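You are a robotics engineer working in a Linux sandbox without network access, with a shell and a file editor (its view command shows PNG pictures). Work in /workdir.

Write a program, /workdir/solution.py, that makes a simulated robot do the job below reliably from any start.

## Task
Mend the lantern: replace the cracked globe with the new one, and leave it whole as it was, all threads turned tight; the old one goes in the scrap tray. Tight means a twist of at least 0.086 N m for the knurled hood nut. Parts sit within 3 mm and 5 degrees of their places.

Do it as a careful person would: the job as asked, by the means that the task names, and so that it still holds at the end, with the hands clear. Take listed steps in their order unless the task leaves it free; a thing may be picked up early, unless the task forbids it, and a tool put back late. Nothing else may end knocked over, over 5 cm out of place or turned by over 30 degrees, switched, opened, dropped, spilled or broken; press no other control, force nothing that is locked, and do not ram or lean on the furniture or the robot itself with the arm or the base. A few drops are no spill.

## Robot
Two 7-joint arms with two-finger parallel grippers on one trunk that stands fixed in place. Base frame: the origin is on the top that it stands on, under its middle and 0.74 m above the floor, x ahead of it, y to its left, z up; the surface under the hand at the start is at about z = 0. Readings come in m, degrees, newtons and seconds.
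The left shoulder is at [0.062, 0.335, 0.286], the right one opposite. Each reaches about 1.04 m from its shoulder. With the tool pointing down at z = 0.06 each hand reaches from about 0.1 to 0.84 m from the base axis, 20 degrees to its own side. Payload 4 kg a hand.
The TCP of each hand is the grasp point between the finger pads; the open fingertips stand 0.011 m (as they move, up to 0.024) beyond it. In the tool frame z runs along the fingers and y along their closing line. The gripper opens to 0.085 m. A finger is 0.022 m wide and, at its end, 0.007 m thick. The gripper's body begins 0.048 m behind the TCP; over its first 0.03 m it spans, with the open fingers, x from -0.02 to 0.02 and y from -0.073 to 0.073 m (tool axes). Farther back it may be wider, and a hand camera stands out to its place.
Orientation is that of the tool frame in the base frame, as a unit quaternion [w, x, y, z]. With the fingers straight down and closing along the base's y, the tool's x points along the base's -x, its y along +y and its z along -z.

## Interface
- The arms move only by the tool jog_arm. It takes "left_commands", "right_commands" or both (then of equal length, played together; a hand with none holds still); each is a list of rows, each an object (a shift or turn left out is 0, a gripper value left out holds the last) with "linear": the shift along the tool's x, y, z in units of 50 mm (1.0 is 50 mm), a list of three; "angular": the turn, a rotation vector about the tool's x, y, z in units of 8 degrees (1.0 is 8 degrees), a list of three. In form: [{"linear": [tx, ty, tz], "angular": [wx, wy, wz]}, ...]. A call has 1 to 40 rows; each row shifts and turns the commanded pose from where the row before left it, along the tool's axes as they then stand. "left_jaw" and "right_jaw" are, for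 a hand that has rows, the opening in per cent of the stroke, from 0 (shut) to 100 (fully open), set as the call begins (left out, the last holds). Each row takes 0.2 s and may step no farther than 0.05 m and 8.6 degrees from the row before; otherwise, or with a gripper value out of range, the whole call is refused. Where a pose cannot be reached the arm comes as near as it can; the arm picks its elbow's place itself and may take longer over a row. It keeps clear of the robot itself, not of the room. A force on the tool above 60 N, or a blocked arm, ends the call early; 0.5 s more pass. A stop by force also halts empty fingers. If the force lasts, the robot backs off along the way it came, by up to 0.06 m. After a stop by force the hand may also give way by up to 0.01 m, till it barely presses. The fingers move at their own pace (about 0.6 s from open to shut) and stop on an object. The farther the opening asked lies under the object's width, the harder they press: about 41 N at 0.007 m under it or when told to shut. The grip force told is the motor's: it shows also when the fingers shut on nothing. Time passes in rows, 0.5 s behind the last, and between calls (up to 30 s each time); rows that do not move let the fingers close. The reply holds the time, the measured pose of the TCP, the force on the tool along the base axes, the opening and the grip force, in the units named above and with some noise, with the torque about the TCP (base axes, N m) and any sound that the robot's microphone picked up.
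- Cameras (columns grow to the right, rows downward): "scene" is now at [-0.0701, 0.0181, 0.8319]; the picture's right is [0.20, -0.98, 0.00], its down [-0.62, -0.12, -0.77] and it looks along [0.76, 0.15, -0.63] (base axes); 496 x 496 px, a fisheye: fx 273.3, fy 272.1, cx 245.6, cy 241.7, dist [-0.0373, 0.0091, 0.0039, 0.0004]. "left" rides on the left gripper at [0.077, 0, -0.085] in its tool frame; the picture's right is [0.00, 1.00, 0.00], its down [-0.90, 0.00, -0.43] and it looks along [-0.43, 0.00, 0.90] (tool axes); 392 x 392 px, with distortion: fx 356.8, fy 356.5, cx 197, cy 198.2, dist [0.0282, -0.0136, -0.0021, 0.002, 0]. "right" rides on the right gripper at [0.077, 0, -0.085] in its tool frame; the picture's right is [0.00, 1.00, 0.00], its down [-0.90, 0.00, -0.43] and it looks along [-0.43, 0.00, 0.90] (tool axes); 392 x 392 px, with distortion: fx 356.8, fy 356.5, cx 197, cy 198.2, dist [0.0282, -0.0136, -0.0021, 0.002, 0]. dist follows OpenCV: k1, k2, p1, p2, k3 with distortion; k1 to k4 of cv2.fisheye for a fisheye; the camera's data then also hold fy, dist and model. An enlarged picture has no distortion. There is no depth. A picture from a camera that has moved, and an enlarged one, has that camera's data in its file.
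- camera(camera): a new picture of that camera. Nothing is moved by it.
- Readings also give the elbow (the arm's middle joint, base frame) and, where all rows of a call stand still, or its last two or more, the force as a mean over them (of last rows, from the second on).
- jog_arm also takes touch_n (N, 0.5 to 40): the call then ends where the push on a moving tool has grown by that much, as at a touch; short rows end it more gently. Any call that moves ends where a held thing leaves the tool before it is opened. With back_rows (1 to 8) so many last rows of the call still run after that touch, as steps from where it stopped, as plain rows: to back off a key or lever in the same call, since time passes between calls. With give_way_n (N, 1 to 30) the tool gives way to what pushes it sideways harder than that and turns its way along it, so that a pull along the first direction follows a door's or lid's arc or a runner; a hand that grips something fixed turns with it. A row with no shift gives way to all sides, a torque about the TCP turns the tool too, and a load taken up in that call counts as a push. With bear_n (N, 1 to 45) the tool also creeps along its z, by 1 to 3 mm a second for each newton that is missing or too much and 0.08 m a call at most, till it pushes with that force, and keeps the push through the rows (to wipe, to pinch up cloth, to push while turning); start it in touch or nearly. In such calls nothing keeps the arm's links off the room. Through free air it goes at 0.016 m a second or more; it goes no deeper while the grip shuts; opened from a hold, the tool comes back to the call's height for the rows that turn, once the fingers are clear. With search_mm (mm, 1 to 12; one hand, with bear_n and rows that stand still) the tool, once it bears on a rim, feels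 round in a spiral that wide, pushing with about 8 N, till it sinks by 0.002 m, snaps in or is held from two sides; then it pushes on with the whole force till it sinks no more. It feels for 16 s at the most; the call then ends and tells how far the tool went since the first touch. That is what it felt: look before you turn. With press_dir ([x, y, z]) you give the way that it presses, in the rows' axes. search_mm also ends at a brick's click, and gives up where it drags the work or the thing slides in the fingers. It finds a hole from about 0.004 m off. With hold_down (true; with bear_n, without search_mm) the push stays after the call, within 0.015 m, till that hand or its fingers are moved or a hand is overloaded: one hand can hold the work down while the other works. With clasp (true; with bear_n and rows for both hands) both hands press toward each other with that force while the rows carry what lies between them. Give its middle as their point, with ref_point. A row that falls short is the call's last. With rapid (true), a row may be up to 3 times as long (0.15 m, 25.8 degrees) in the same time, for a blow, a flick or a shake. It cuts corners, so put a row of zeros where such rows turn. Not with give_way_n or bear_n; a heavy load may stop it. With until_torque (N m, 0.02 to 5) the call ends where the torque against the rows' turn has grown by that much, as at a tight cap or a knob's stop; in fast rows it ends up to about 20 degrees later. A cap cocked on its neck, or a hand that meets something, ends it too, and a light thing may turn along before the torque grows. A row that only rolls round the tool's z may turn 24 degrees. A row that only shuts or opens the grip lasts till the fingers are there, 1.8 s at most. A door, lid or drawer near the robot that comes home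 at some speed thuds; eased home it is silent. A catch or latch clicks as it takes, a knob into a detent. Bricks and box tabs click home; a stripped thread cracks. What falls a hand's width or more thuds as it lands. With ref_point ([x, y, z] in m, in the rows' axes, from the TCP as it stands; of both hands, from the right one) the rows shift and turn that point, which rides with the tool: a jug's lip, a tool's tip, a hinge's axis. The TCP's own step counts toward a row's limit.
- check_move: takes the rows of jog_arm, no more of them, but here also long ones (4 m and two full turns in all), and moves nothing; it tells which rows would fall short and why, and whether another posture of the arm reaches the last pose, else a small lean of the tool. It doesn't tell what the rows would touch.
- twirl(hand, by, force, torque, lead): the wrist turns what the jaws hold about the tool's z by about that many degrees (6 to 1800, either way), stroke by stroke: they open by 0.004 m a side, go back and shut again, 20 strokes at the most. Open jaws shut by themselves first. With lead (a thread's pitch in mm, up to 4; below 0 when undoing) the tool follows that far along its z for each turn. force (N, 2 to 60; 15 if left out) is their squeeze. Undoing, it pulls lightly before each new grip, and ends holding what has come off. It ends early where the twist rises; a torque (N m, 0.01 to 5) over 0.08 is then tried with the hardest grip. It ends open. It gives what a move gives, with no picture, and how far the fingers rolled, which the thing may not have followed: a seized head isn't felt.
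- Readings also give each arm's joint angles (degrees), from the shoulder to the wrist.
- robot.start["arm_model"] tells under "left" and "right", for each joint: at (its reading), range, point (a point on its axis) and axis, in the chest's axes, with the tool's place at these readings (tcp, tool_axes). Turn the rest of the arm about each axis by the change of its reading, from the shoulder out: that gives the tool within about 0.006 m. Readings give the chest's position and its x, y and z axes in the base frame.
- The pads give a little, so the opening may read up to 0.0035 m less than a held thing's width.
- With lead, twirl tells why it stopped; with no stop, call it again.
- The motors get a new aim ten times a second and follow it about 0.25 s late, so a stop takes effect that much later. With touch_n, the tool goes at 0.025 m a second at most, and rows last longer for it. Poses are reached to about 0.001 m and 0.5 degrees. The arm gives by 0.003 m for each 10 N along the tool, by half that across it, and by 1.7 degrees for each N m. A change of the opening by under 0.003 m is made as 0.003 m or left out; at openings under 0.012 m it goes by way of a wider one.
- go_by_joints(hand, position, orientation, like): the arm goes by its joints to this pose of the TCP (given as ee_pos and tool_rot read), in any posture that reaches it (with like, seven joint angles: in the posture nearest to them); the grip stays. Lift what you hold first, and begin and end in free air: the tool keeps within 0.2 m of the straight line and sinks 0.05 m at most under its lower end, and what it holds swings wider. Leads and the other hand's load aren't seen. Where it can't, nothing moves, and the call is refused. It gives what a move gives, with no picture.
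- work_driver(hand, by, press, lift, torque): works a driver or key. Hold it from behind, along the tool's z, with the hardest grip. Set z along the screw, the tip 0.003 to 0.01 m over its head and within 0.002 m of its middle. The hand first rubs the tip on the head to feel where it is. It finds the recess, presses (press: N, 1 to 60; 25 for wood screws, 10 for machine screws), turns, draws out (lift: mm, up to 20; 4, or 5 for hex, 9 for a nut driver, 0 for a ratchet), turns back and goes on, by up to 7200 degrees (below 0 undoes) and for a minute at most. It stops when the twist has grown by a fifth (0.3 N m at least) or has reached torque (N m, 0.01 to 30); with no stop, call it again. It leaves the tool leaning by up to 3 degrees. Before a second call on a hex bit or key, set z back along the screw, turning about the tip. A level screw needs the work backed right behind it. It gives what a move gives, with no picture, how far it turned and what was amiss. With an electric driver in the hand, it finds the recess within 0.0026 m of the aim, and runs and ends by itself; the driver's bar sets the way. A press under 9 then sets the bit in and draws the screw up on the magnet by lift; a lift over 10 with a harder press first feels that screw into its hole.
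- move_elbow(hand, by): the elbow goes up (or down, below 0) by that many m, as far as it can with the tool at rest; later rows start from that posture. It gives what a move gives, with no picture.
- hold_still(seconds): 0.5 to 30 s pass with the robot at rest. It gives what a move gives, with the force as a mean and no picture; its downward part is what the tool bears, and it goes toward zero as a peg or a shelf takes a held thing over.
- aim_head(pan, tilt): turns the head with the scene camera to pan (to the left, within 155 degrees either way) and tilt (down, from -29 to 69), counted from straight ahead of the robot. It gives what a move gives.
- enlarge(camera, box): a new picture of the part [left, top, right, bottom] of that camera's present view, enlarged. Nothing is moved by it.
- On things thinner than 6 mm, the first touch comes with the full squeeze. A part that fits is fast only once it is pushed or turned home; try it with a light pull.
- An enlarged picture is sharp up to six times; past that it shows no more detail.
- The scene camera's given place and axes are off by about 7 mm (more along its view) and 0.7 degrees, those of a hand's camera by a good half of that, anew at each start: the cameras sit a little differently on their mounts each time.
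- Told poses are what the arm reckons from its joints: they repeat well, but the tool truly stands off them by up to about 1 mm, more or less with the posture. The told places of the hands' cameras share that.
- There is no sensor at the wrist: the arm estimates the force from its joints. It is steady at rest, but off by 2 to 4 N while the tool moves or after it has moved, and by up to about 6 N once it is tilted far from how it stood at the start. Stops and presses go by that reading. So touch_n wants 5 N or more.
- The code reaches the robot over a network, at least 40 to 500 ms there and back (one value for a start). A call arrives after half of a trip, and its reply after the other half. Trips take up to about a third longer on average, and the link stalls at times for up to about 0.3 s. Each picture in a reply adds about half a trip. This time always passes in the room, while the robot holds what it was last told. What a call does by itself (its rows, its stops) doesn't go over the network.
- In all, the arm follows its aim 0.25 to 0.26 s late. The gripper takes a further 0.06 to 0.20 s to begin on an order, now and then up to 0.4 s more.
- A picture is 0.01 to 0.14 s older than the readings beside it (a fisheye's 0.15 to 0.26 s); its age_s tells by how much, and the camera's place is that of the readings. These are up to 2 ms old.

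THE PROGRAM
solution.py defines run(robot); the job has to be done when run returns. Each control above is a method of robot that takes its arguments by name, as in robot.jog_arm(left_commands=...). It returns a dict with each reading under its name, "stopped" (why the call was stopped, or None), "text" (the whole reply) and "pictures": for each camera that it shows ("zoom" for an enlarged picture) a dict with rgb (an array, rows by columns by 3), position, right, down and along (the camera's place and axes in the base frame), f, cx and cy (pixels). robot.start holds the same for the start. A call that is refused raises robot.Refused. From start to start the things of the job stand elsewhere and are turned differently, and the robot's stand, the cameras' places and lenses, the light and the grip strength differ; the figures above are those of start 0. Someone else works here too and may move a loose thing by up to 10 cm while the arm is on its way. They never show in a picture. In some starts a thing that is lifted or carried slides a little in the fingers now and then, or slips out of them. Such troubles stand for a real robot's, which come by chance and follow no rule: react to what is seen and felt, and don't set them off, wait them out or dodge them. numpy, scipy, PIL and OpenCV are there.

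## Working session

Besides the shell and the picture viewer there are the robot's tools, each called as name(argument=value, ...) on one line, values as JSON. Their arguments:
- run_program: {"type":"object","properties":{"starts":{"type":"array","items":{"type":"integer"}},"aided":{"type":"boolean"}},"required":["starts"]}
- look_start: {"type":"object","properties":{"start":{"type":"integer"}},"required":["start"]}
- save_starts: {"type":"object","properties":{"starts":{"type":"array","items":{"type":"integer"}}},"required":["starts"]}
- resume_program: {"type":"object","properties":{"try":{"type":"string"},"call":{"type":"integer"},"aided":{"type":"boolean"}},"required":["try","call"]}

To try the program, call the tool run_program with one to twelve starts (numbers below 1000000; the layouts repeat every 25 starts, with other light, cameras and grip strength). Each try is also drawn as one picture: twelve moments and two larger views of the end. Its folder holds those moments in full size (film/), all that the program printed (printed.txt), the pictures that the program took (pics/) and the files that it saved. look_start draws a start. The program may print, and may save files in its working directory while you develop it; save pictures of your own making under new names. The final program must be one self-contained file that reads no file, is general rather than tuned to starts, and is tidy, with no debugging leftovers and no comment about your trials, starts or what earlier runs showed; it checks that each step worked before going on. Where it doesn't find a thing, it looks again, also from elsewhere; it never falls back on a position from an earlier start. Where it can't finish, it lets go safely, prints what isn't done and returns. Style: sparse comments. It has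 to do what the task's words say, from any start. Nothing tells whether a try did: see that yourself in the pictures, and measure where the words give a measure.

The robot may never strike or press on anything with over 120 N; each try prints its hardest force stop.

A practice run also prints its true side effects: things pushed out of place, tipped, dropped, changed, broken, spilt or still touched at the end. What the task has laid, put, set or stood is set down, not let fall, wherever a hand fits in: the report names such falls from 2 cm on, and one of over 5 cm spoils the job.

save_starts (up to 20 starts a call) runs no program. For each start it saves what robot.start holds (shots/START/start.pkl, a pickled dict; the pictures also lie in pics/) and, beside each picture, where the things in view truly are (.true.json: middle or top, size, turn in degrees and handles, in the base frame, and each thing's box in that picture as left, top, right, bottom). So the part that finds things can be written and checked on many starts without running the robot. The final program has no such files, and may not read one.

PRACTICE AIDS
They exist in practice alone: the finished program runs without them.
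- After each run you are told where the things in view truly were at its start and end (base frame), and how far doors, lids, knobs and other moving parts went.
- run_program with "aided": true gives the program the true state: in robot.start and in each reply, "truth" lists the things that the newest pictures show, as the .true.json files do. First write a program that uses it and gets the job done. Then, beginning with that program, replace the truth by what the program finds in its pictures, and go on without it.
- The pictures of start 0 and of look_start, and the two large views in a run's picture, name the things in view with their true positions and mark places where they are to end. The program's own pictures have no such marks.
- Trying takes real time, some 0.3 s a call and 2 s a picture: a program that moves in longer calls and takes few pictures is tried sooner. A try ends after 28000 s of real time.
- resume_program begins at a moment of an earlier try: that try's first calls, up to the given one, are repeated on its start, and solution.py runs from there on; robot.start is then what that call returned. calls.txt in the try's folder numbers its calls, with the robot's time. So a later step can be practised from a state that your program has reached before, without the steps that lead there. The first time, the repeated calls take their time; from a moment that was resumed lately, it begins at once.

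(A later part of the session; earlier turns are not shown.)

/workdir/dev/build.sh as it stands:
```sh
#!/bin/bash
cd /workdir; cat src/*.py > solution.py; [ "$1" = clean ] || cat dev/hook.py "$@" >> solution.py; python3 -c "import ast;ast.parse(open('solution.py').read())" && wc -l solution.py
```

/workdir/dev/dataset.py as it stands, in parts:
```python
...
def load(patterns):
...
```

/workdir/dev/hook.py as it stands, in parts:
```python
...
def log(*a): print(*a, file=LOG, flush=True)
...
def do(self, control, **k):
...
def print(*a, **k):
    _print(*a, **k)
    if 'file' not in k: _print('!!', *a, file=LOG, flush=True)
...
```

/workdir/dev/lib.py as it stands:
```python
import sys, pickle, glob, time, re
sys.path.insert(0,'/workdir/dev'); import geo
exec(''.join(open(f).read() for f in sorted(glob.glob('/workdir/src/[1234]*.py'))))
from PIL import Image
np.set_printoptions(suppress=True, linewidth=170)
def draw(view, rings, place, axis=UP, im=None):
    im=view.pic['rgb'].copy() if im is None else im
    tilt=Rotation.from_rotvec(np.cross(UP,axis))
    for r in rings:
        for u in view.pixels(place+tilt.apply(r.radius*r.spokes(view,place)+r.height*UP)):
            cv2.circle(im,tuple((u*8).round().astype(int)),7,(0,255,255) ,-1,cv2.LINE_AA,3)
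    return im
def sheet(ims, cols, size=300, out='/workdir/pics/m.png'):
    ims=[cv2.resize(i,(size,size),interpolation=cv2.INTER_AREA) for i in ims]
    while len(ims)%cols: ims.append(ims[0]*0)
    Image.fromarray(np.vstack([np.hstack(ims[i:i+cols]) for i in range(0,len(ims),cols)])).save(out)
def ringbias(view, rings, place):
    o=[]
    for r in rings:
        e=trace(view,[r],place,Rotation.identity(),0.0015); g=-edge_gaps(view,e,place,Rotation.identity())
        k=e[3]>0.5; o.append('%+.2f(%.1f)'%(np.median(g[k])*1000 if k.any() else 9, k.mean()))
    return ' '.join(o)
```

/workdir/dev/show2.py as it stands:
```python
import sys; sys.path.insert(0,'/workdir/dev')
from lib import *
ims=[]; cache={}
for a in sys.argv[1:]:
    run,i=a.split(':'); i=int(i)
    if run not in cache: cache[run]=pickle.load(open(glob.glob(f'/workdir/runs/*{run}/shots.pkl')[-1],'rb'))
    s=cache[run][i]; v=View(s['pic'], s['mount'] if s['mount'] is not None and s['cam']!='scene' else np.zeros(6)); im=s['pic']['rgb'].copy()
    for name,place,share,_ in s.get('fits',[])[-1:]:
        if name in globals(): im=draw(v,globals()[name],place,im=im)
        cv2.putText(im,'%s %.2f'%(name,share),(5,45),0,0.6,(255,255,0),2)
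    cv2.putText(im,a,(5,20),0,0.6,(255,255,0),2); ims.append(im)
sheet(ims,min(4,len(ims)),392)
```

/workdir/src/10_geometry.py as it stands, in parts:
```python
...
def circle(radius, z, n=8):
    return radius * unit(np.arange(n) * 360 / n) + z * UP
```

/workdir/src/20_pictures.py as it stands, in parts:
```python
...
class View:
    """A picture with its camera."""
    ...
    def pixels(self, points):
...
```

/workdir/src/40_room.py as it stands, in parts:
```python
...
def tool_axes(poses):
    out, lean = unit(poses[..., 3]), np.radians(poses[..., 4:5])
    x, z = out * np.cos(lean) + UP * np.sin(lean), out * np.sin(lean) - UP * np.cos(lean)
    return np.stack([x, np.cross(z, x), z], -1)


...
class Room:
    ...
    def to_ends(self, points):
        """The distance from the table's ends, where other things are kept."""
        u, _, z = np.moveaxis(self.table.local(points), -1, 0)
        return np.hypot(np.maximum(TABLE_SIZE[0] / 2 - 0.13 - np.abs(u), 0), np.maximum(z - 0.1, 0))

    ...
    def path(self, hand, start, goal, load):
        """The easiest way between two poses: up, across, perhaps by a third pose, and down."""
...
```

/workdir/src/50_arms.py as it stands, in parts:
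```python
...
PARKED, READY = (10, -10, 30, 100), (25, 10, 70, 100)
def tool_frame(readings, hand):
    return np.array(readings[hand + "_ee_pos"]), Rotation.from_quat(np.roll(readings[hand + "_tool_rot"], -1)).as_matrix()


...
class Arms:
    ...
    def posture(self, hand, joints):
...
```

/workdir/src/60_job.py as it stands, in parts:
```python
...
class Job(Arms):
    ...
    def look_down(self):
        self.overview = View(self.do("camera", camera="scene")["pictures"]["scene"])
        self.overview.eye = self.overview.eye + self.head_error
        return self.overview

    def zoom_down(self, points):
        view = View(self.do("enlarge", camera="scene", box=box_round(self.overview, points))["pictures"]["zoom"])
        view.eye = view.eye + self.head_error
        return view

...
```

```bash
cd /workdir && sed -i 's|TABLE_SIZE\[0\] / 2 - 0.13 - |TABLE_SIZE[0] / 2 - 0.17 - |' src/40_room.py && (python3 dev/fake.py 1 11 13 16 6 21 12 > /tmp/a.txt &  python3 dev/fake.py 18 8 22 7 10 0 > /tmp/b.txt; wait); cat /tmp/a.txt /tmp/b.txt; dev/build.sh
```

```text
1  t 287 cpu 7 caddy 0.029 clutter 0 L[0.239 0.01 ] N[0.19  0.368] T[ 0.27 -0.37]
    nut:l0>tab[0.18, -0.15] hoo:l0>tab[0.33, 0.18] gua:l0>tab[0.51, 0.18] cra:l6>tra new:l-30>tab[0.3, -0.15] new:l0>lan gua:l0>lan hoo:l0>lan nut:l0>lan stroke 250
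11  t 253 cpu 7 caddy 0.159 clutter 0 L[0.233 0.302] N[0.218 0.013] T[ 0.3  -0.32]
    nut:r0>tab[0.3, 0.14] hoo:r0>tab[0.15, 0.14] gua:r6>tab[0.42, 0.29] cra:r0>tra new:r0>lan gua:r6>lan hoo:r0>lan nut:r0>lan stroke 200
13  t 282 cpu 7 caddy 0.071 clutter 0 L[0.222 0.032] N[0.262 0.358] T[ 0.305 -0.31 ]
    nut:l0>tab[0.24, -0.13] hoo:l0>tab[0.3, 0.2] gua:l0>tab[0.12, -0.13] cra:l0>tra new:l-15>tab[0.45, 0.26] new:l0>lan gua:l0>lan hoo:l0>lan nut:l0>lan stroke 250
16  t 261 cpu 7 caddy 0.161 clutter 0 L[0.177 0.166] N[0.336 0.355] T[ 0.36  -0.275]
    nut:l0>tab[0.3, 0.04] hoo:l0>tab[0.39, 0.19] gua:l0>tab[0.21, -0.08] cra:l0>tra new:l0>lan gua:l0>lan hoo:l0>lan nut:l0>lan stroke 250
6  t 276 cpu 9 caddy 9.000 clutter 4 L[0.302 0.157] N[0.242 0.313] T[ 0.063 -0.16 ]
    nut:r0>tab[0.25, -0.01] hoo:r0>tab[0.12, 0.16] gua:r6>tab[0.46, 0.24] cra:r0>tab[0.18, 0.05] cra:r-15>tra new:r0>lan gua:r6>lan hoo:r0>lan nut:r0>lan stroke 250
21  t 256 cpu 7 caddy 9.000 clutter 0 L[ 0.393 -0.091] N[0.067 0.133] T[0.715 0.01 ]
    nut:r0>tab[0.53, -0.19] hoo:r0>tab[0.23, 0.02] gua:r0>tab[0.38, -0.28] cra:r6>tra new:r0>lan gua:r0>lan hoo:r0>lan nut:r0>lan stroke 250
12  t 282 cpu 7 caddy 9.000 clutter 2 L[0.682 0.144] N[ 0.928 -0.041] T[ 0.19  -0.015]
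    nut:l0>tab[0.63, -0.03] hoo:l0>tab[0.48, 0.12] gua:l0>tab[0.54, 0.27] cra:l0>tra new:l50>tab[0.51, -0.03] new:l0>lan gua:l0>lan hoo:l0>lan nut:l0>lan stroke 250
18  t 258 cpu 7 caddy 0.158 clutter 0 L[0.29  0.238] N[0.405 0.36 ] T[ 0.36 -0.29]
    nut:l0>tab[0.24, 0.08] hoo:l0>tab[0.39, 0.08] gua:l0>tab[0.48, 0.23] cra:l0>tra new:l0>lan gua:l0>lan hoo:l0>lan nut:l0>lan stroke 250
8  t 276 cpu 8 caddy 0.158 clutter 0 L[0.683 0.056] N[0.876 0.07 ] T[ 0.24 -0.01]
    nut:l0>tab[0.5, 0.06] hoo:l6>tab[0.74, 0.24] gua:l6>tab[0.56, 0.21] cra:l6>tra new:l35>tab[0.56, -0.06] new:l6>lan gua:l6>lan hoo:l6>lan nut:l0>lan stroke 250
22  t 285 cpu 8 caddy 0.166 clutter 2 L[ 0.681 -0.123] N[ 0.858 -0.113] T[0.519 0.042]
    nut:r0>tab[0.68, -0.3] hoo:r0>tab[0.41, 0.22] gua:r6>tab[0.79, -0.33] cra:r0>tra new:r35>tab[0.26, 0.13] new:r0>lan gua:r6>lan hoo:r0>lan nut:r0>lan stroke 250
7  t 284 cpu 7 caddy 9.000 clutter 1 L[ 0.558 -0.001] N[ 0.904 -0.097] T[ 0.185 -0.   ]
    nut:l0>tab[0.68, 0.11] hoo:l0>tab[0.47, 0.17] gua:l0>tab[0.38, 0.02] cra:l0>tra new:l50>tab[0.62, 0.23] new:l0>lan gua:l0>lan hoo:l0>lan nut:l0>lan stroke 250
10  t 283 cpu 7 caddy 9.000 clutter 0 L[0.503 0.06 ] N[0.892 0.014] T[ 0.185 -0.015]
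    nut:l0>tab[0.65, 0.13] hoo:l0>tab[0.53, 0.25] gua:l0>tab[0.35, 0.19] cra:l0>tra new:l35>tab[0.71, 0.25] new:l0>lan gua:l0>lan hoo:l0>lan nut:l0>lan stroke 250
0  t 256 cpu 7 caddy 9.000 clutter 0 L[0.404 0.038] N[0.413 0.283] T[ 0.365 -0.28 ]
    nut:l0>tab[0.28, -0.08] hoo:l0>tab[0.22, 0.07] gua:l0>tab[0.55, 0.19] cra:l0>tra new:l0>lan gua:l0>lan hoo:l0>lan nut:l0>lan stroke 250
1356 solution.py
```

run_program(starts=[201,206,222,302,303,304,309,310,313,314,316,323], aided=true)

```text
start 201: the program ran to its end; ended at 824 s after 305 calls; force stops 0; side effects: none; picture: runs/023_start201/film.png
truly, at the start (base frame, m): lantern burner middle [0.239, 0.01, 0.089], turned -88.0 degrees; new globe middle [0.19, 0.368, 0.033], turned 32.0 degrees; globe guard middle [0.239, 0.01, 0.11], turned -88.0 degrees; lantern hood middle [0.239, 0.01, 0.155], turned -88.0 degrees; knurled hood nut middle [0.239, 0.01, 0.175], turned -88.0 degrees; cracked globe middle [0.239, 0.01, 0.109], turned -88.0 degrees; scrap tray top [0.26, -0.37, 0.004], turned -90.0 degrees; lantern leaflet middle [0.503, -0.171, 0.133], turned -95.0 degrees; scrap tray middle [0.26, -0.37, 0.013], turned -90.0 degrees
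truly, at the end (base frame, m): lantern burner middle [0.24, 0.01, 0.089], turned -88.0 degrees; globe guard middle [0.241, 0.009, 0.11], turned -86.0 degrees; lantern hood middle [0.241, 0.01, 0.155], turned -92.0 degrees; knurled hood nut middle [0.24, 0.01, 0.175], turned 156.0 degrees; cracked globe middle [0.255, -0.372, 0.037], turned -98.0 degrees; scrap tray top [0.26, -0.37, 0.004], turned -90.0 degrees
truly, parts that move: starch caddy lid turns from 0 (shut) to 105 (open) degrees: -0 at the start, -0 to -0 on the way, -0 at the end
trying again: stopped in row 23 (left hand): the held thing left the tool; the commanded pose is now the measured one
trying again: stopped in row 4 (left hand): the held thing left the tool; the commanded pose is now the measured one

start 206: the program ran to its end; ended at 824 s after 337 calls; force stops 0; side effects: none; picture: runs/023_start206/film.png
truly, at the start (base frame, m): lantern burner middle [0.302, 0.157, 0.089], turned -121.0 degrees; new globe middle [0.242, 0.313, 0.033], turned 162.0 degrees; globe guard middle [0.302, 0.157, 0.11], turned -121.0 degrees; lantern hood middle [0.302, 0.157, 0.155], turned -121.0 degrees; knurled hood nut middle [0.302, 0.157, 0.175], turned -121.0 degrees; cracked globe middle [0.302, 0.157, 0.109], turned -121.0 degrees; scrap tray top [0.064, -0.163, 0.004], turned -135.0 degrees; lantern leaflet middle [0.509, -0.064, 0.133], turned -132.0 degrees; starch caddy lid middle [0.652, 0.498, 0.094], turned to -0.0 degrees (shut 0.0, open 105.0); starch caddy middle [0.651, 0.495, 0.045], turned 148.0 degrees
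truly, at the end (base frame, m): lantern burner middle [0.301, 0.157, 0.089], turned -123.0 degrees; new globe middle [0.302, 0.157, 0.109], turned 161.0 degrees; globe guard middle [0.301, 0.157, 0.11], turned -121.0 degrees; lantern hood middle [0.302, 0.156, 0.155], turned -134.0 degrees; knurled hood nut middle [0.301, 0.157, 0.175], turned 162.0 degrees; cracked globe middle [0.064, -0.167, 0.037], turned -165.0 degrees
truly, parts that move: starch caddy lid turns from 0 (shut) to 105 (open) degrees: -0 at the start, -0 to -0 on the way, -0 at the end
trying again: the nut is not between the fingers
trying again: the nut is not where it was
trying again: the fingers met something over the nut

start 222: the program ran to its end; ended at 850 s after 307 calls; force stops 0; side effects: none; picture: runs/023_start222/film.png
truly, at the start (base frame, m): lantern burner middle [0.681, -0.123, 0.089], turned -158.0 degrees; new globe middle [0.858, -0.113, 0.033], turned 124.0 degrees; globe guard middle [0.681, -0.123, 0.11], turned -158.0 degrees; lantern hood middle [0.681, -0.123, 0.155], turned -158.0 degrees; knurled hood nut middle [0.681, -0.123, 0.175], turned -158.0 degrees; cracked globe middle [0.681, -0.123, 0.109], turned -158.0 degrees; scrap tray top [0.516, 0.056, 0.004], turned 25.0 degrees; lantern leaflet middle [0.338, -0.181, 0.133], turned 171.0 degrees
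truly, at the end (base frame, m): lantern burner middle [0.682, -0.122, 0.089], turned -161.0 degrees; new globe middle [0.682, -0.122, 0.109], turned 117.0 degrees; globe guard middle [0.682, -0.123, 0.11], turned -161.0 degrees; lantern hood middle [0.681, -0.123, 0.155], turned -160.0 degrees; knurled hood nut middle [0.682, -0.122, 0.175], turned -32.0 degrees; cracked globe middle [0.515, 0.058, 0.037], turned -159.0 degrees; scrap tray top [0.516, 0.056, 0.004], turned 25.0 degrees
truly, parts that move: starch caddy lid turns from 0 (shut) to 105 (open) degrees: -0 at the start, -0 to -0 on the way, -0 at the end
trying again: the new globe is not where it was
trying again: stopped in row 6 (right hand): the held thing left the tool; the commanded pose is now the measured one

start 302: the program ran to its end; ended at 734 s after 285 calls; force stops 0; side effects: none; picture: runs/023_start302/film.png
truly, at the start (base frame, m): lantern burner middle [0.417, 0.054, 0.089], turned 44.0 degrees; new globe middle [0.254, -0.088, 0.033], turned -116.0 degrees; globe guard middle [0.417, 0.054, 0.11], turned 44.0 degrees; lantern hood middle [0.417, 0.054, 0.155], turned 44.0 degrees; knurled hood nut middle [0.417, 0.054, 0.175], turned 44.0 degrees; cracked globe middle [0.417, 0.054, 0.109], turned 44.0 degrees; scrap tray top [0.72, 0.01, 0.004], turned 0.0 degrees; lantern leaflet middle [0.563, 0.312, 0.133], turned 5.0 degrees
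truly, at the end (base frame, m): lantern burner middle [0.417, 0.054, 0.089], turned 43.0 degrees; new globe middle [0.417, 0.053, 0.109], turned -117.0 degrees; globe guard middle [0.417, 0.052, 0.11], turned 43.0 degrees; lantern hood middle [0.417, 0.053, 0.155], turned 42.0 degrees; knurled hood nut middle [0.417, 0.054, 0.175], turned 92.0 degrees; cracked globe middle [0.713, 0.011, 0.037], turned 56.0 degrees; scrap tray top [0.72, 0.01, 0.004], turned 0.0 degrees
truly, parts that move: starch caddy lid turns from 0 (shut) to 105 (open) degrees: -0 at the start, -0 to -0 on the way, -0 at the end
trying again: the hood is not between the fingers
trying again: the hood is not where it was

start 303: the program ran to its end; ended at 731 s after 304 calls; force stops 0; side effects: none; picture: runs/023_start303/film.png
truly, at the start (base frame, m): lantern burner middle [0.469, 0.013, 0.089], turned 177.0 degrees; new globe middle [0.616, 0.099, 0.033], turned -96.0 degrees; globe guard middle [0.469, 0.013, 0.11], turned 177.0 degrees; lantern hood middle [0.469, 0.013, 0.155], turned 177.0 degrees; knurled hood nut middle [0.469, 0.013, 0.175], turned 177.0 degrees; cracked globe middle [0.469, 0.013, 0.109], turned 177.0 degrees; scrap tray top [0.18, -0.01, 0.004], turned -180.0 degrees; lantern leaflet middle [0.573, -0.249, 0.133], turned 179.0 degrees; scrap tray middle [0.18, -0.01, 0.013], turned -180.0 degrees
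truly, at the end (base frame, m): lantern burner middle [0.469, 0.013, 0.089], turned 173.0 degrees; new globe middle [0.468, 0.012, 0.109], turned -99.0 degrees; globe guard middle [0.469, 0.011, 0.11], turned 177.0 degrees; lantern hood middle [0.469, 0.012, 0.155], turned 174.0 degrees; knurled hood nut middle [0.469, 0.013, 0.175], turned -76.0 degrees; cracked globe middle [0.179, -0.015, 0.037], turned -172.0 degrees
trying again: stopped in row 9 (left hand): the held thing left the tool; the commanded pose is now the measured one

start 304: the program ran to its end; ended at 773 s after 271 calls; force stops 0; side effects: none; picture: runs/023_start304/film.png
truly, at the start (base frame, m): lantern burner middle [0.308, 0.053, 0.089], turned -145.0 degrees; new globe middle [0.313, 0.228, 0.033], turned 92.0 degrees; globe guard middle [0.308, 0.053, 0.11], turned -145.0 degrees; lantern hood middle [0.308, 0.053, 0.155], turned -145.0 degrees; knurled hood nut middle [0.308, 0.053, 0.175], turned -145.0 degrees; cracked globe middle [0.308, 0.053, 0.109], turned -145.0 degrees; scrap tray top [0.36, -0.27, 0.004], turned -90.0 degrees; lantern leaflet middle [0.593, -0.116, 0.133], turned -108.0 degrees; scrap tray middle [0.36, -0.27, 0.013], turned -90.0 degrees
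truly, at the end (base frame, m): lantern burner middle [0.308, 0.053, 0.089], turned -145.0 degrees; new globe middle [0.309, 0.052, 0.109], turned 92.0 degrees; globe guard middle [0.309, 0.054, 0.11], turned -145.0 degrees; lantern hood middle [0.309, 0.053, 0.155], turned -142.0 degrees; knurled hood nut middle [0.308, 0.053, 0.175], turned -30.0 degrees; cracked globe middle [0.36, -0.275, 0.037], turned 75.0 degrees; scrap tray top [0.36, -0.27, 0.004], turned -90.0 degrees
truly, parts that move: starch caddy lid turns from 0 (shut) to 105 (open) degrees: -0 at the start, -0 to -0 on the way, -0 at the end
trying again: the fingers met something over the new globe
trying again: the new globe is not where it was

start 309: the program ran to its end; ended at 610 s after 288 calls; force stops 0; side effects: none; picture: runs/023_start309/film.png
truly, at the start (base frame, m): lantern burner middle [0.361, 0.134, 0.089], turned -108.0 degrees; new globe middle [0.305, 0.274, 0.033], turned -92.0 degrees; globe guard middle [0.361, 0.134, 0.11], turned -108.0 degrees; lantern hood middle [0.361, 0.134, 0.155], turned -108.0 degrees; knurled hood nut middle [0.361, 0.134, 0.175], turned -108.0 degrees; cracked globe middle [0.361, 0.134, 0.109], turned -108.0 degrees; scrap tray top [0.36, -0.27, 0.004], turned -90.0 degrees; lantern leaflet middle [0.599, 0.097, 0.133], turned -104.0 degrees; starch caddy lid middle [0.31, 0.613, 0.094], turned to -0.0 degrees (shut 0.0, open 105.0); scrap tray middle [0.36, -0.27, 0.013], turned -90.0 degrees; starch caddy middle [0.31, 0.61, 0.045], turned -167.0 degrees
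truly, at the end (base frame, m): lantern burner middle [0.361, 0.134, 0.089], turned -109.0 degrees; new globe middle [0.362, 0.134, 0.109], turned -92.0 degrees; globe guard middle [0.361, 0.135, 0.11], turned -108.0 degrees; lantern hood middle [0.361, 0.135, 0.155], turned -108.0 degrees; knurled hood nut middle [0.338, 0.043, 0.007], turned 70.0 degrees; cracked globe middle [0.355, -0.277, 0.037], turned -108.0 degrees; scrap tray top [0.36, -0.27, 0.004], turned -90.0 degrees
truly, parts that move: starch caddy lid turns from 0 (shut) to 105 (open) degrees: -0 at the start, -0 to -0 on the way, -0 at the end
trying again: the nut is not between the fingers
trying again: the nut is not where it was
trying again: the fingers met something over the nut
trying again: the fingers met something over the nut
trying again: the fingers met something over the nut
trying again: the fingers met something over the nut
giving up: the fingers met something over the nut
not done: the nut is not in its place at the lantern
not done: the nut has not been turned tight

start 310: the program ran to its end; ended at 788 s after 292 calls; force stops 0; side effects: none; picture: runs/023_start310/film.png
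truly, at the start (base frame, m): lantern burner middle [0.503, 0.06, 0.089], turned 138.0 degrees; new globe middle [0.892, 0.014, 0.033], turned -104.0 degrees; globe guard middle [0.503, 0.06, 0.11], turned 138.0 degrees; lantern hood middle [0.503, 0.06, 0.155], turned 138.0 degrees; knurled hood nut middle [0.503, 0.06, 0.175], turned 138.0 degrees; cracked globe middle [0.503, 0.06, 0.109], turned 138.0 degrees; scrap tray top [0.18, -0.01, 0.004], turned -180.0 degrees; lantern leaflet middle [0.526, -0.194, 0.133], turned -174.0 degrees; scrap tray middle [0.18, -0.01, 0.013], turned -180.0 degrees
truly, at the end (base frame, m): lantern burner middle [0.503, 0.06, 0.089], turned 138.0 degrees; new globe middle [0.503, 0.06, 0.109], turned -84.0 degrees; globe guard middle [0.503, 0.059, 0.11], turned 137.0 degrees; lantern hood middle [0.503, 0.06, 0.155], turned 139.0 degrees; knurled hood nut middle [0.503, 0.06, 0.175], turned 129.0 degrees; cracked globe middle [0.175, -0.01, 0.037], turned 139.0 degrees; scrap tray top [0.18, -0.01, 0.004], turned 180.0 degrees
truly, parts that move: starch caddy lid turns from 0 (shut) to 105 (open) degrees: -0 at the start, -0 to -0 on the way, -0 at the end

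start 313: the program ran to its end; ended at 785 s after 283 calls; force stops 0; side effects: none; picture: runs/023_start313/film.png
truly, at the start (base frame, m): lantern burner middle [0.222, 0.032, 0.089], turned -164.0 degrees; new globe middle [0.262, 0.358, 0.033], turned -108.0 degrees; globe guard middle [0.222, 0.032, 0.11], turned -164.0 degrees; lantern hood middle [0.222, 0.032, 0.155], turned -164.0 degrees; knurled hood nut middle [0.222, 0.032, 0.175], turned -164.0 degrees; scrap tray top [0.31, -0.32, 0.004], turned -90.0 degrees; lantern leaflet middle [0.519, -0.091, 0.133], turned -88.0 degrees; starch caddy lid middle [0.26, 0.563, 0.094], turned to -0.0 degrees (shut 0.0, open 105.0)
truly, at the end (base frame, m): lantern burner middle [0.22, 0.03, 0.089], turned -164.0 degrees; new globe middle [0.221, 0.03, 0.109], turned -116.0 degrees; globe guard middle [0.221, 0.029, 0.11], turned -164.0 degrees; lantern hood middle [0.221, 0.03, 0.155], turned -165.0 degrees; knurled hood nut middle [0.22, 0.03, 0.175], turned -16.0 degrees; cracked globe middle [0.307, -0.321, 0.037], turned -163.0 degrees; scrap tray top [0.31, -0.32, 0.004], turned -90.0 degrees
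truly, parts that move: starch caddy lid turns from 0 (shut) to 105 (open) degrees: -0 at the start, -0 to -0 on the way, -0 at the end

start 314: the program ran to its end; ended at 877 s after 331 calls; force stops 0; side effects: none; picture: runs/023_start314/film.png
truly, at the start (base frame, m): lantern burner middle [0.243, 0.055, 0.089], turned -132.0 degrees; new globe middle [0.259, 0.307, 0.033], turned 83.0 degrees; globe guard middle [0.243, 0.055, 0.11], turned -132.0 degrees; lantern hood middle [0.243, 0.055, 0.155], turned -132.0 degrees; knurled hood nut middle [0.243, 0.055, 0.175], turned -132.0 degrees; scrap tray top [0.31, -0.32, 0.004], turned -90.0 degrees; lantern leaflet middle [0.557, 0.039, 0.133], turned -104.0 degrees
truly, at the end (base frame, m): lantern burner middle [0.243, 0.056, 0.089], turned -136.0 degrees; new globe middle [0.243, 0.056, 0.109], turned 80.0 degrees; globe guard middle [0.244, 0.056, 0.11], turned -138.0 degrees; lantern hood middle [0.244, 0.055, 0.155], turned -137.0 degrees; knurled hood nut middle [0.243, 0.056, 0.175], turned -57.0 degrees; cracked globe middle [0.314, -0.328, 0.037], turned -132.0 degrees; scrap tray top [0.31, -0.32, 0.004], turned -90.0 degrees
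truly, parts that move: starch caddy lid turns from 0 (shut) to 105 (open) degrees: -0 at the start, -0 to -0 on the way, -0 at the end
trying again: the new globe is not between the fingers
trying again: the new globe is not where it was

start 316: the program ran to its end; ended at 783 s after 264 calls; force stops 0; side effects: none; picture: runs/023_start316/film.png
truly, at the start (base frame, m): lantern burner middle [0.177, 0.166, 0.089], turned -99.0 degrees; new globe middle [0.336, 0.355, 0.033], turned -132.0 degrees; globe guard middle [0.177, 0.166, 0.11], turned -99.0 degrees; lantern hood middle [0.177, 0.166, 0.155], turned -99.0 degrees; knurled hood nut middle [0.177, 0.166, 0.175], turned -99.0 degrees; cracked globe middle [0.177, 0.166, 0.109], turned -99.0 degrees; scrap tray top [0.36, -0.27, 0.004], turned -90.0 degrees; starch caddy lid middle [0.31, 0.613, 0.094], turned to -0.0 degrees (shut 0.0, open 105.0); starch caddy middle [0.31, 0.61, 0.045], turned -167.0 degrees; lantern leaflet middle [0.627, -0.126, 0.133], turned -100.0 degrees
truly, at the end (base frame, m): lantern burner middle [0.177, 0.167, 0.089], turned -105.0 degrees; globe guard middle [0.177, 0.166, 0.11], turned -104.0 degrees; lantern hood middle [0.177, 0.167, 0.155], turned -104.0 degrees; knurled hood nut middle [0.177, 0.167, 0.175], turned 100.0 degrees; cracked globe middle [0.363, -0.276, 0.037], turned 160.0 degrees; scrap tray top [0.36, -0.27, 0.004], turned -90.0 degrees
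truly, parts that move: starch caddy lid turns from 0 (shut) to 105 (open) degrees: -0 at the start, -0 to -0 on the way, -0 at the end

start 323: the program ran to its end; ended at 749 s after 289 calls; force stops 0; side effects: none; picture: runs/023_start323/film.png
truly, at the start (base frame, m): lantern burner middle [0.38, -0.13, 0.089], turned 14.0 degrees; new globe middle [0.182, -0.032, 0.033], turned -34.0 degrees; globe guard middle [0.38, -0.13, 0.11], turned 14.0 degrees; lantern hood middle [0.38, -0.13, 0.155], turned 14.0 degrees; knurled hood nut middle [0.38, -0.13, 0.175], turned 14.0 degrees; cracked globe middle [0.38, -0.13, 0.109], turned 14.0 degrees; scrap tray top [0.72, 0.01, 0.004], turned 0.0 degrees; lantern leaflet middle [0.373, 0.182, 0.133], turned -4.0 degrees
truly, at the end (base frame, m): lantern burner middle [0.381, -0.13, 0.089], turned 19.0 degrees; new globe middle [0.382, -0.13, 0.109], turned -28.0 degrees; globe guard middle [0.382, -0.131, 0.11], turned 20.0 degrees; lantern hood middle [0.382, -0.13, 0.155], turned 19.0 degrees; knurled hood nut middle [0.381, -0.13, 0.175], turned -107.0 degrees; cracked globe middle [0.714, 0.014, 0.037], turned 43.0 degrees; scrap tray top [0.72, 0.01, 0.004], turned 0.0 degrees
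truly, parts that move: starch caddy lid turns from 0 (shut) to 105 (open) degrees: -0 at the start, -0 to -0 on the way, -0 at the end
```

```bash
cd /workdir; cat > dev/ctx.sh <<'E'
#!/bin/bash
# ctx.sh run before after : log round the first trouble
f=/workdir/runs/$1/log.txt; l=$(grep -n '!!' $f | sed -n "${4:-1}p" | cut -d: -f1)
sed -n "$((l-$2)),$((l+$3))p" $f | grep -v '>> use\|= stroke' | sed -e 's/ j \[[^]]*\] el/ el/' -e 's/, / /g' -e 's/the commanded pose is.*//' -e 's/the force on the tool changed by as much as was asked/TOUCH/' -e 's/jog_a /j/' -e 's/\[0\./[./g' -e 's/ 0\./ ./g' -e 's/ -0\./ -./g' | cut -c1-190
E
chmod +x dev/ctx.sh; dev/ctx.sh 023_start309 16 75
```

```text
>> bring (nut lantern)
  = route (nut lantern) -> (right 0 lantern [.3614 .1341 .168])
>> pick (nut right 0)
536.3 j12 ((right_jaw 70.59)) [.3261 -.0368 .0981] [28.4 .0] F [.4 1.0 2.6] Tz .1 g .0609 .1 el .03 
  pic 67 right
   fit NUT [.3266 -.0367 .0] share .58
  = see (NUT [.3263 -.0371 .0] .035) -> [.3266 -.0367 .0]
540.1 j15 ((touch_n 6)) [.3261 -.0368 .0268] [28.4 .0] F [-0.2 -.1 1.9] Tz .03 g .0609 .1 el .03 
  = feel ([.3266 -.0367 .028 28.4248 .0] .005) -> -.0012
  pic 68 right
   fit NUT [.3321 -.0402 .0] share .00
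  = see (NUT [.3266 -.0367 .0] .005) -> None
>> back_off ()
541.6 j3 ((right_jaw 83.41)) [.3261 -.0366 .0277] [28.4 .0] F [-0.2 -.6 2.1] Tz .05 g .0708 .0 el .03 
543.4 j6  [.326 -.037 .0972] [28.4 .0] F [1.8 1.8 .5] Tz -.03 g .0708 .1 el .03 
!! trying again: the nut is not between the fingers
>> fasten ()
>> bring (nut lantern)
  = route (nut lantern) -> (right 0 lantern [.3614 .1341 .168])
>> pick (nut right 0)
544.8 j1 ((right_jaw 70.59)) [.327 -.0369 .0978] [28.4 .0] F [1.3 1.5 .4] Tz .02 g .0609 .1 el .03 
  pic 69 right
   TRUE K[.338 .043 .007] y70.0 t0
   fit NUT [.3036 -.0597 .0] share .00
  = see (NUT [.3266 -.0367 .0] .035) -> None
>> back_off ()
546.4 j3 ((right_jaw 83.41)) [.327 -.0365 .0981] [28.4 -.1] F [1.4 .8 .8] Tz .07 g .0708 .0 el .03 
547.8 j4  [.3267 -.0369 .1398] [28.4 -.1] F [2.1 2.6 1.8] Tz -.08 g .0708 .1 el .03 
!! trying again: the nut is not where it was
>> fasten ()
>> bring (nut lantern)
>> search (nut)
550.6 j10  [.3276 -.0371 .2697] [-41.5 -.2] F [4.0 .3 1.4] Tz .16 g .0708 .0 el .00 
  pic 70 right
  pic 71 right
   fit NUT [.3375 .0436 -.0017] share .98
  = confirm (nut View [.3391 .0433 .0] xyz) -> True
  = route (nut lantern) -> (right 0 lantern [.3614 .1341 .168])
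>> pick (nut right 0)
553.6 j8 ((right_jaw 70.59)) [.3368 .0428 .0966] [-86.3 .1] F [1.1 .8 1.2] Tz -.08 g .0609 .1 el .03 
  pic 72 right
   fit NUT [.3383 .0428 .0] share 1.00
  = see (NUT [.3375 .0436 .0] .035) -> [.3383 .0428 .0]
554.7 j1  [.3381 .0428 .0986] [-86.0 -.0] F [1.9 1.3 1.6] Tz -.06 g .0609 .0 el .03 
557.2 j15 ((touch_n 6)) [.3381 .0426 .0638] [-85.7 -.3] F [2.0 .1 3.8] Tz .07 g .0609 .1 el .03 ["stopped in row 10 (right hand): TOUCH; the commanded pose now lies on the row's line as far 
558.0 j1  [.3383 .0429 .0658] [-85.7 -.2] F [1.3 1.1 2.1] Tz -.03 g .0609 .1 el .03 
559.2 j8 ((touch_n 6)) [.3387 .0435 .0638] [-85.7 -.2] F [.0 -.6 5.1] Tz -.02 g .0609 .0 el .03 ["stopped in row 3 (right hand): TOUCH; the commanded pose now lies on the row's line as far a
  = feel ([.3383 .0428 .028 -86.0424 .0] .005) -> .0358
>> back_off ()
560.6 j3 ((right_jaw 83.41)) [.3385 .0425 .0641] [-85.7 -.1] F [1.1 .3 3.4] Tz -.12 g .0708 .1 el .03 
562.3 j6  [.3379 .044 .1338] [-85.7 .1] F [1.6 .9 .5] Tz .0 g .0708 .0 el .03 
!! trying again: the fingers met something over the nut
>> fasten ()
>> bring (nut lantern)
  = route (nut lantern) -> (right 0 lantern [.3614 .1341 .168])
>> pick (nut right 0)
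563.5 j2 ((right_jaw 70.59)) [.3391 .042 .0974] [-86.6 -.0] F [.4 -1.1 2.4] Tz .15 g .0609 .1 el .03 
  pic 73 right
   TRUE G[.361 .134 .11] y-108.0 t0; H[.361 .135 .155] y-109.0 t0
   fit NUT [.3379 .0427 .0] share 1.00
  = see (NUT [.3383 .0428 .0] .035) -> [.3379 .0427 .0]
564.5 j1  [.3379 .0433 .0978] [-86.1 -.1] F [1.2 -.8 2.6] Tz .18 g .0609 .0 el .03 
566.9 j14 ((touch_n 6)) [.3377 .0435 .064] [-86.2 -.3] F [-0.4 -.1 4.0] Tz .05 g .0609 .1 el .03 ["stopped in row 9 (right hand): TOUCH; the commanded pose now lies on the row's line as far 
567.7 j1  [.3377 .0436 .0664] [-86.2 .1] F [.4 .7 1.6] Tz -.07 g .0609 .0 el .03 
568.8 j8 ((touch_n 6)) [.3381 .0433 .0641] [-86.2 -.2] F [-0.1 .4 3.2] Tz .07 g .0609 .1 el .03 ["stopped in row 3 (right hand): TOUCH; the commanded pose now lies on the row's line as far a
  = feel ([.3379 .0427 .028 -86.1783 .0] .005) -> .0361
>> back_off ()
570.2 j3 ((right_jaw 83.41)) [.3379 .0435 .0641] [-86.1 -.2] F [.2 1.0 1.4] Tz .0 g .0708 .0 el .03 
572.0 j6  [.3381 .0424 .1342] [-86.1 -.2] F [1.5 1.5 2.8] Tz -.07 g .0708 .2 el .03 
!! trying again: the fingers met something over the nut
>> fasten ()
>> bring (nut lantern)
  = route (nut lantern) -> (right 0 lantern [.3614 .1341 .168])
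>> pick (nut right 0)
573.6 j2 ((right_jaw 70.59)) [.338 .0428 .0979] [-86.1 -.0] F [.1 1.2 1.9] Tz .04 g .0609 .1 el .03 
  pic 74 right
   TRUE G[.361 .135 .11] y-108.0 t0; H[.361 .135 .155] y-108.0 t0
   fit NUT [.3381 .0427 .0] share 1.00
  = see (NUT [.3379 .0427 .0] .035) -> [.3381 .0427 .0]
576.2 j14 ((touch_n 6)) [.3382 .0424 .0634] [-86.1 -.5] F [1.7 -1.4 3.4] Tz .13 g .0609 .0 el .03 ["stopped in row 9 (right hand): TOUCH; the commanded pose now lies on the row's line as far
577.0 j1  [.3382 .043 .0659] [-86.1 -.1] F [1.4 .2 1.4] Tz .14 g .0609 .1 el .03 
578.2 j8 ((touch_n 6)) [.3384 .0434 .0638] [-86.1 -.4] F [.2 -.6 2.6] Tz .03 g .0609 .1 el .03 ["stopped in row 3 (right hand): TOUCH; the commanded pose now lies on the row's line as far al
  = feel ([.3381 .0427 .028 -86.1484 .0] .005) -> .0358
>> back_off ()
579.6 j3 ((right_jaw 83.41)) [.3382 .0431 .064] [-86.2 -.2] F [2.4 .2 4.4] Tz .02 g .0708 .1 el .03 
581.3 j6  [.3373 .0437 .1333] [-86.0 .0] F [1.5 2.3 .6] Tz .19 g .0708 .1 el .03 
```

```bash
cd /workdir && ls runs/023_start309 runs/023_start309/film; python3 dev/show2.py 023_start309:67 023_start309:68 023_start309:69 023_start309:72; cp pics/m.png pics/m2.png
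```

```text
runs/023_start309:
calls.txt
film
film.png
log.txt
pics
printed.txt
shots.pkl
solution.py

runs/023_start309/film:
00_0s.png
01_22s.png
02_44s.png
03_78s.png
04_123s.png
05_158s.png
06_206s.png
07_275s.png
08_359s.png
09_432s.png
10_507s.png
11_610s.png
```

View /workdir/runs/023_start309/film.png

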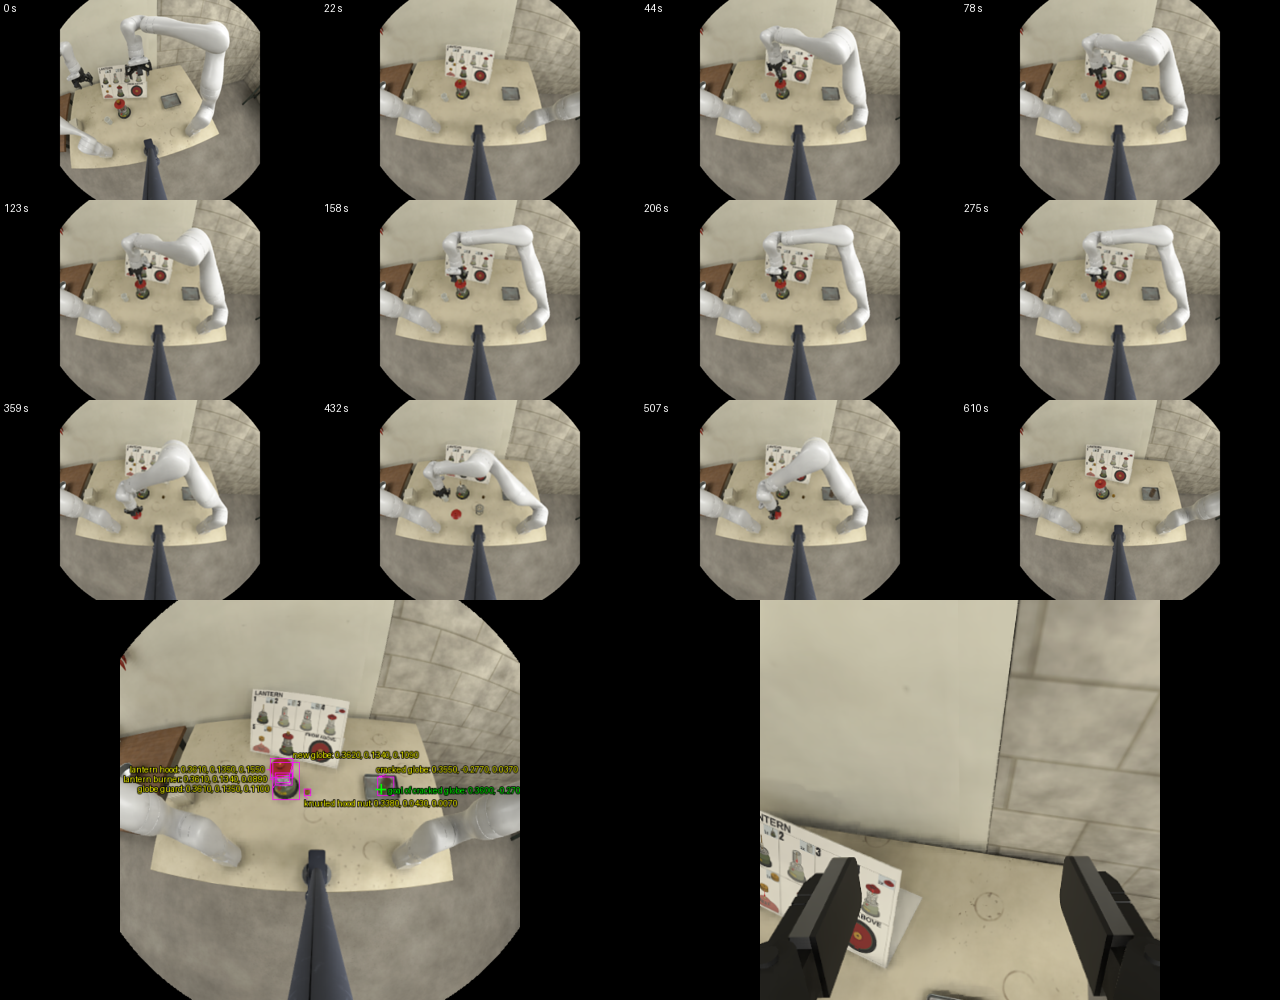

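View /workdir/pics/m2.png

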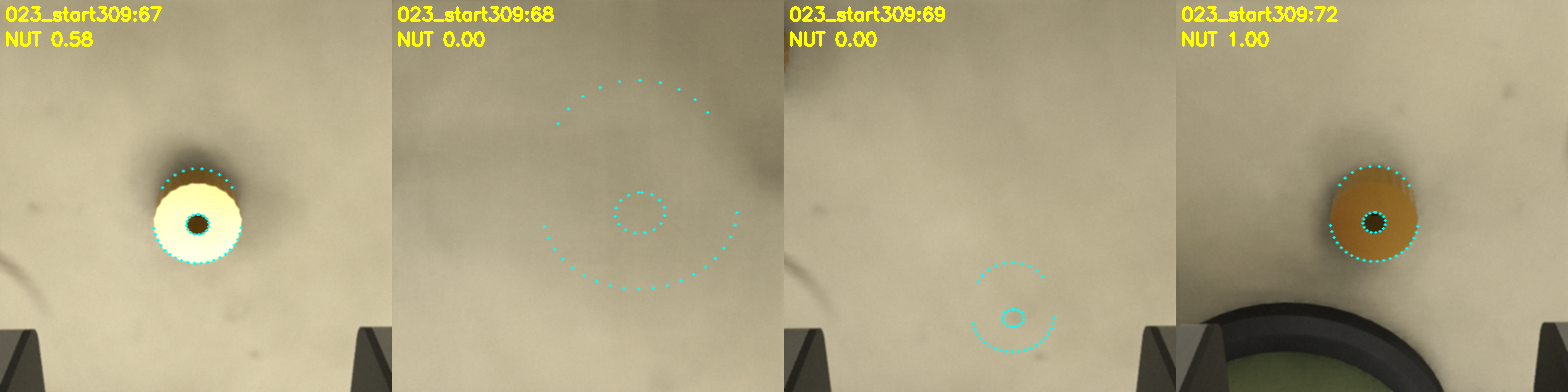

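```bash
cd /workdir && cat > dev/x_hand.py <<'E'
def _run(robot):
    j=Job(robot); j.posture('left',PARKED); j.hand='right'
    j.do('aim_head',pan=-15,tilt=15)
    for turn in (75,-15,-105):
        pose=np.array([0.42,-0.12,0.64,turn,0.]); q=Rotation.from_matrix(tool_axes(pose)).as_quat()
        try: j.do('go_by_joints',hand='right',position=pose[:3].tolist(),orientation=np.roll(q,1).tolist())
        except Trouble as t: log(t); continue
        j.look_down(); j.zoom_down(pose[:3]+np.r_[circle(0.11,-0.03),circle(0.11,0.22)])
E
dev/build.sh dev/x_hand.py
```

```text
1364 solution.py
```

run_program(starts=[0], aided=true)

```text
start 0: the program ran to its end; ended at 10 s after 5 calls; force stops 0; side effects: none; picture: runs/024_start0/film.png
truly, at the start (base frame, m): lantern burner middle [0.404, 0.038, 0.089], turned -91.0 degrees; new globe middle [0.413, 0.283, 0.033], turned 56.0 degrees; globe guard middle [0.404, 0.038, 0.11], turned -91.0 degrees; lantern hood middle [0.404, 0.038, 0.155], turned -91.0 degrees; knurled hood nut middle [0.404, 0.038, 0.175], turned -91.0 degrees; cracked globe middle [0.404, 0.038, 0.109], turned -91.0 degrees; scrap tray top [0.36, -0.27, 0.004], turned -90.0 degrees; scrap tray middle [0.36, -0.27, 0.013], turned -90.0 degrees
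truly, at the end (base frame, m): lantern burner middle [0.404, 0.038, 0.089], turned -91.0 degrees; new globe middle [0.413, 0.283, 0.033], turned 56.0 degrees; globe guard middle [0.404, 0.038, 0.11], turned -91.0 degrees; lantern hood middle [0.404, 0.038, 0.155], turned -91.0 degrees; knurled hood nut middle [0.404, 0.038, 0.175], turned -91.0 degrees; cracked globe middle [0.404, 0.038, 0.109], turned -91.0 degrees; scrap tray top [0.36, -0.27, 0.004], turned -90.0 degrees; scrap tray middle [0.36, -0.27, 0.013], turned -90.0 degrees
```

```bash
cd /workdir && cut -c1-260 runs/024_start0/log.txt
```

```text
8.3 go_by 0 ((hand, left)) [0.0, 0.0, 0.0] [0.0, 0.0] F [1.1, -0.1, -1.4] Tz -0.32 g 0.0852 0.0 j [8, -10, 2, 30, -3, 100, 2] el 0.00 
9.8 aim_h 0 ((pan, -15), (tilt, 15)) [0.3456, -0.1484, 0.4303] [180.0, 0.0] F [-0.1, 0.0, 0.0] Tz -0.01 g 0.0852 0.1 j [29, 4, -3, 80, 0, 96, 148] el 0.00 
go_by_joints was refused: it found no way there; nothing moved
go_by_joints was refused: it found no way there; nothing moved
go_by_joints was refused: it found no way there; nothing moved
```

```bash
cd /workdir && cat > dev/x_hand.py <<'E'
def _run(robot):
    j=Job(robot); j.posture('left',PARKED); j.hand='right'
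    j.do('aim_head',pan=-10,tilt=35)
    for roll in (90,180,0):
        pose=np.array([0.33,-0.06,0.45,-10,-25.]); R=tool_axes(pose)@Rotation.from_rotvec([0,0,roll],degrees=True).as_matrix(); q=Rotation.from_matrix(R).as_quat()
        try: j.do('go_by_joints',hand='right',position=pose[:3].tolist(),orientation=np.roll(q,1).tolist())
        except Trouble as t: log(t); continue
        j.look_down(); j.zoom_down(pose[:3]+np.r_[circle(0.11,0.03),circle(0.11,-0.22)]@R.T); SHOTS[-1]['frame']=tool_frame(j.now,'right')
E
dev/build.sh dev/x_hand.py
```

```text
1364 solution.py
```

run_program(starts=[0], aided=true)

```text
start 0: the program ran to its end; ended at 50 s after 11 calls; force stops 0; side effects: none; picture: runs/025_start0/film.png
truly, at the start (base frame, m): lantern burner middle [0.404, 0.038, 0.089], turned -91.0 degrees; new globe middle [0.413, 0.283, 0.033], turned 56.0 degrees; globe guard middle [0.404, 0.038, 0.11], turned -91.0 degrees; lantern hood middle [0.404, 0.038, 0.155], turned -91.0 degrees; knurled hood nut middle [0.404, 0.038, 0.175], turned -91.0 degrees; cracked globe middle [0.404, 0.038, 0.109], turned -91.0 degrees; scrap tray top [0.36, -0.27, 0.004], turned -90.0 degrees; scrap tray middle [0.36, -0.27, 0.013], turned -90.0 degrees
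truly, at the end (base frame, m): lantern burner middle [0.404, 0.038, 0.089], turned -91.0 degrees; new globe middle [0.413, 0.283, 0.033], turned 56.0 degrees; globe guard middle [0.404, 0.038, 0.11], turned -91.0 degrees; lantern hood middle [0.404, 0.038, 0.155], turned -91.0 degrees; knurled hood nut middle [0.404, 0.038, 0.175], turned -91.0 degrees; cracked globe middle [0.404, 0.038, 0.109], turned -91.0 degrees; scrap tray top [0.36, -0.27, 0.004], turned -90.0 degrees
```

```bash
cd /workdir && cat > dev/t_hand.py <<'E'
import sys; sys.path.insert(0,'/workdir/dev')
from lib import *
S=pickle.load(open('/workdir/runs/025_start0/shots.pkl','rb')); ims=[]
for s in S:
    if 'frame' not in s: continue
    v=View(s['pic']); p,R=s['frame']; k=660/v.size[0]; im=cv2.resize(s['pic']['rgb'],None,fx=k,fy=k,interpolation=cv2.INTER_CUBIC)
    e=(v.eye-p)@R; ax=0 if abs(e[1])>abs(e[0]) else 1; print(e,ax)
    for a in np.arange(-0.1,0.101,0.02):
        for z in np.arange(-0.22,0.021,0.02):
            q=np.zeros(3); q[ax]=a; q[2]=z; u=(v.pixels(p+R@q)+0.5)*k
            cv2.circle(im,tuple(u.astype(int)),2,(255,0,0) if abs(a)<1e-6 or abs(z+0.08)<1e-6 else (0,255,255) if a>0 else (255,255,0),-1)
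    ims.append(im)
sheet(ims,len(ims),660)
E
python3 dev/t_hand.py
```

```text
[ 0.02496871  0.52416776 -0.18639961] 0
[ 0.52544329 -0.02476351 -0.1832757 ] 1
[-0.52585766  0.02785104 -0.18251446] 1
```

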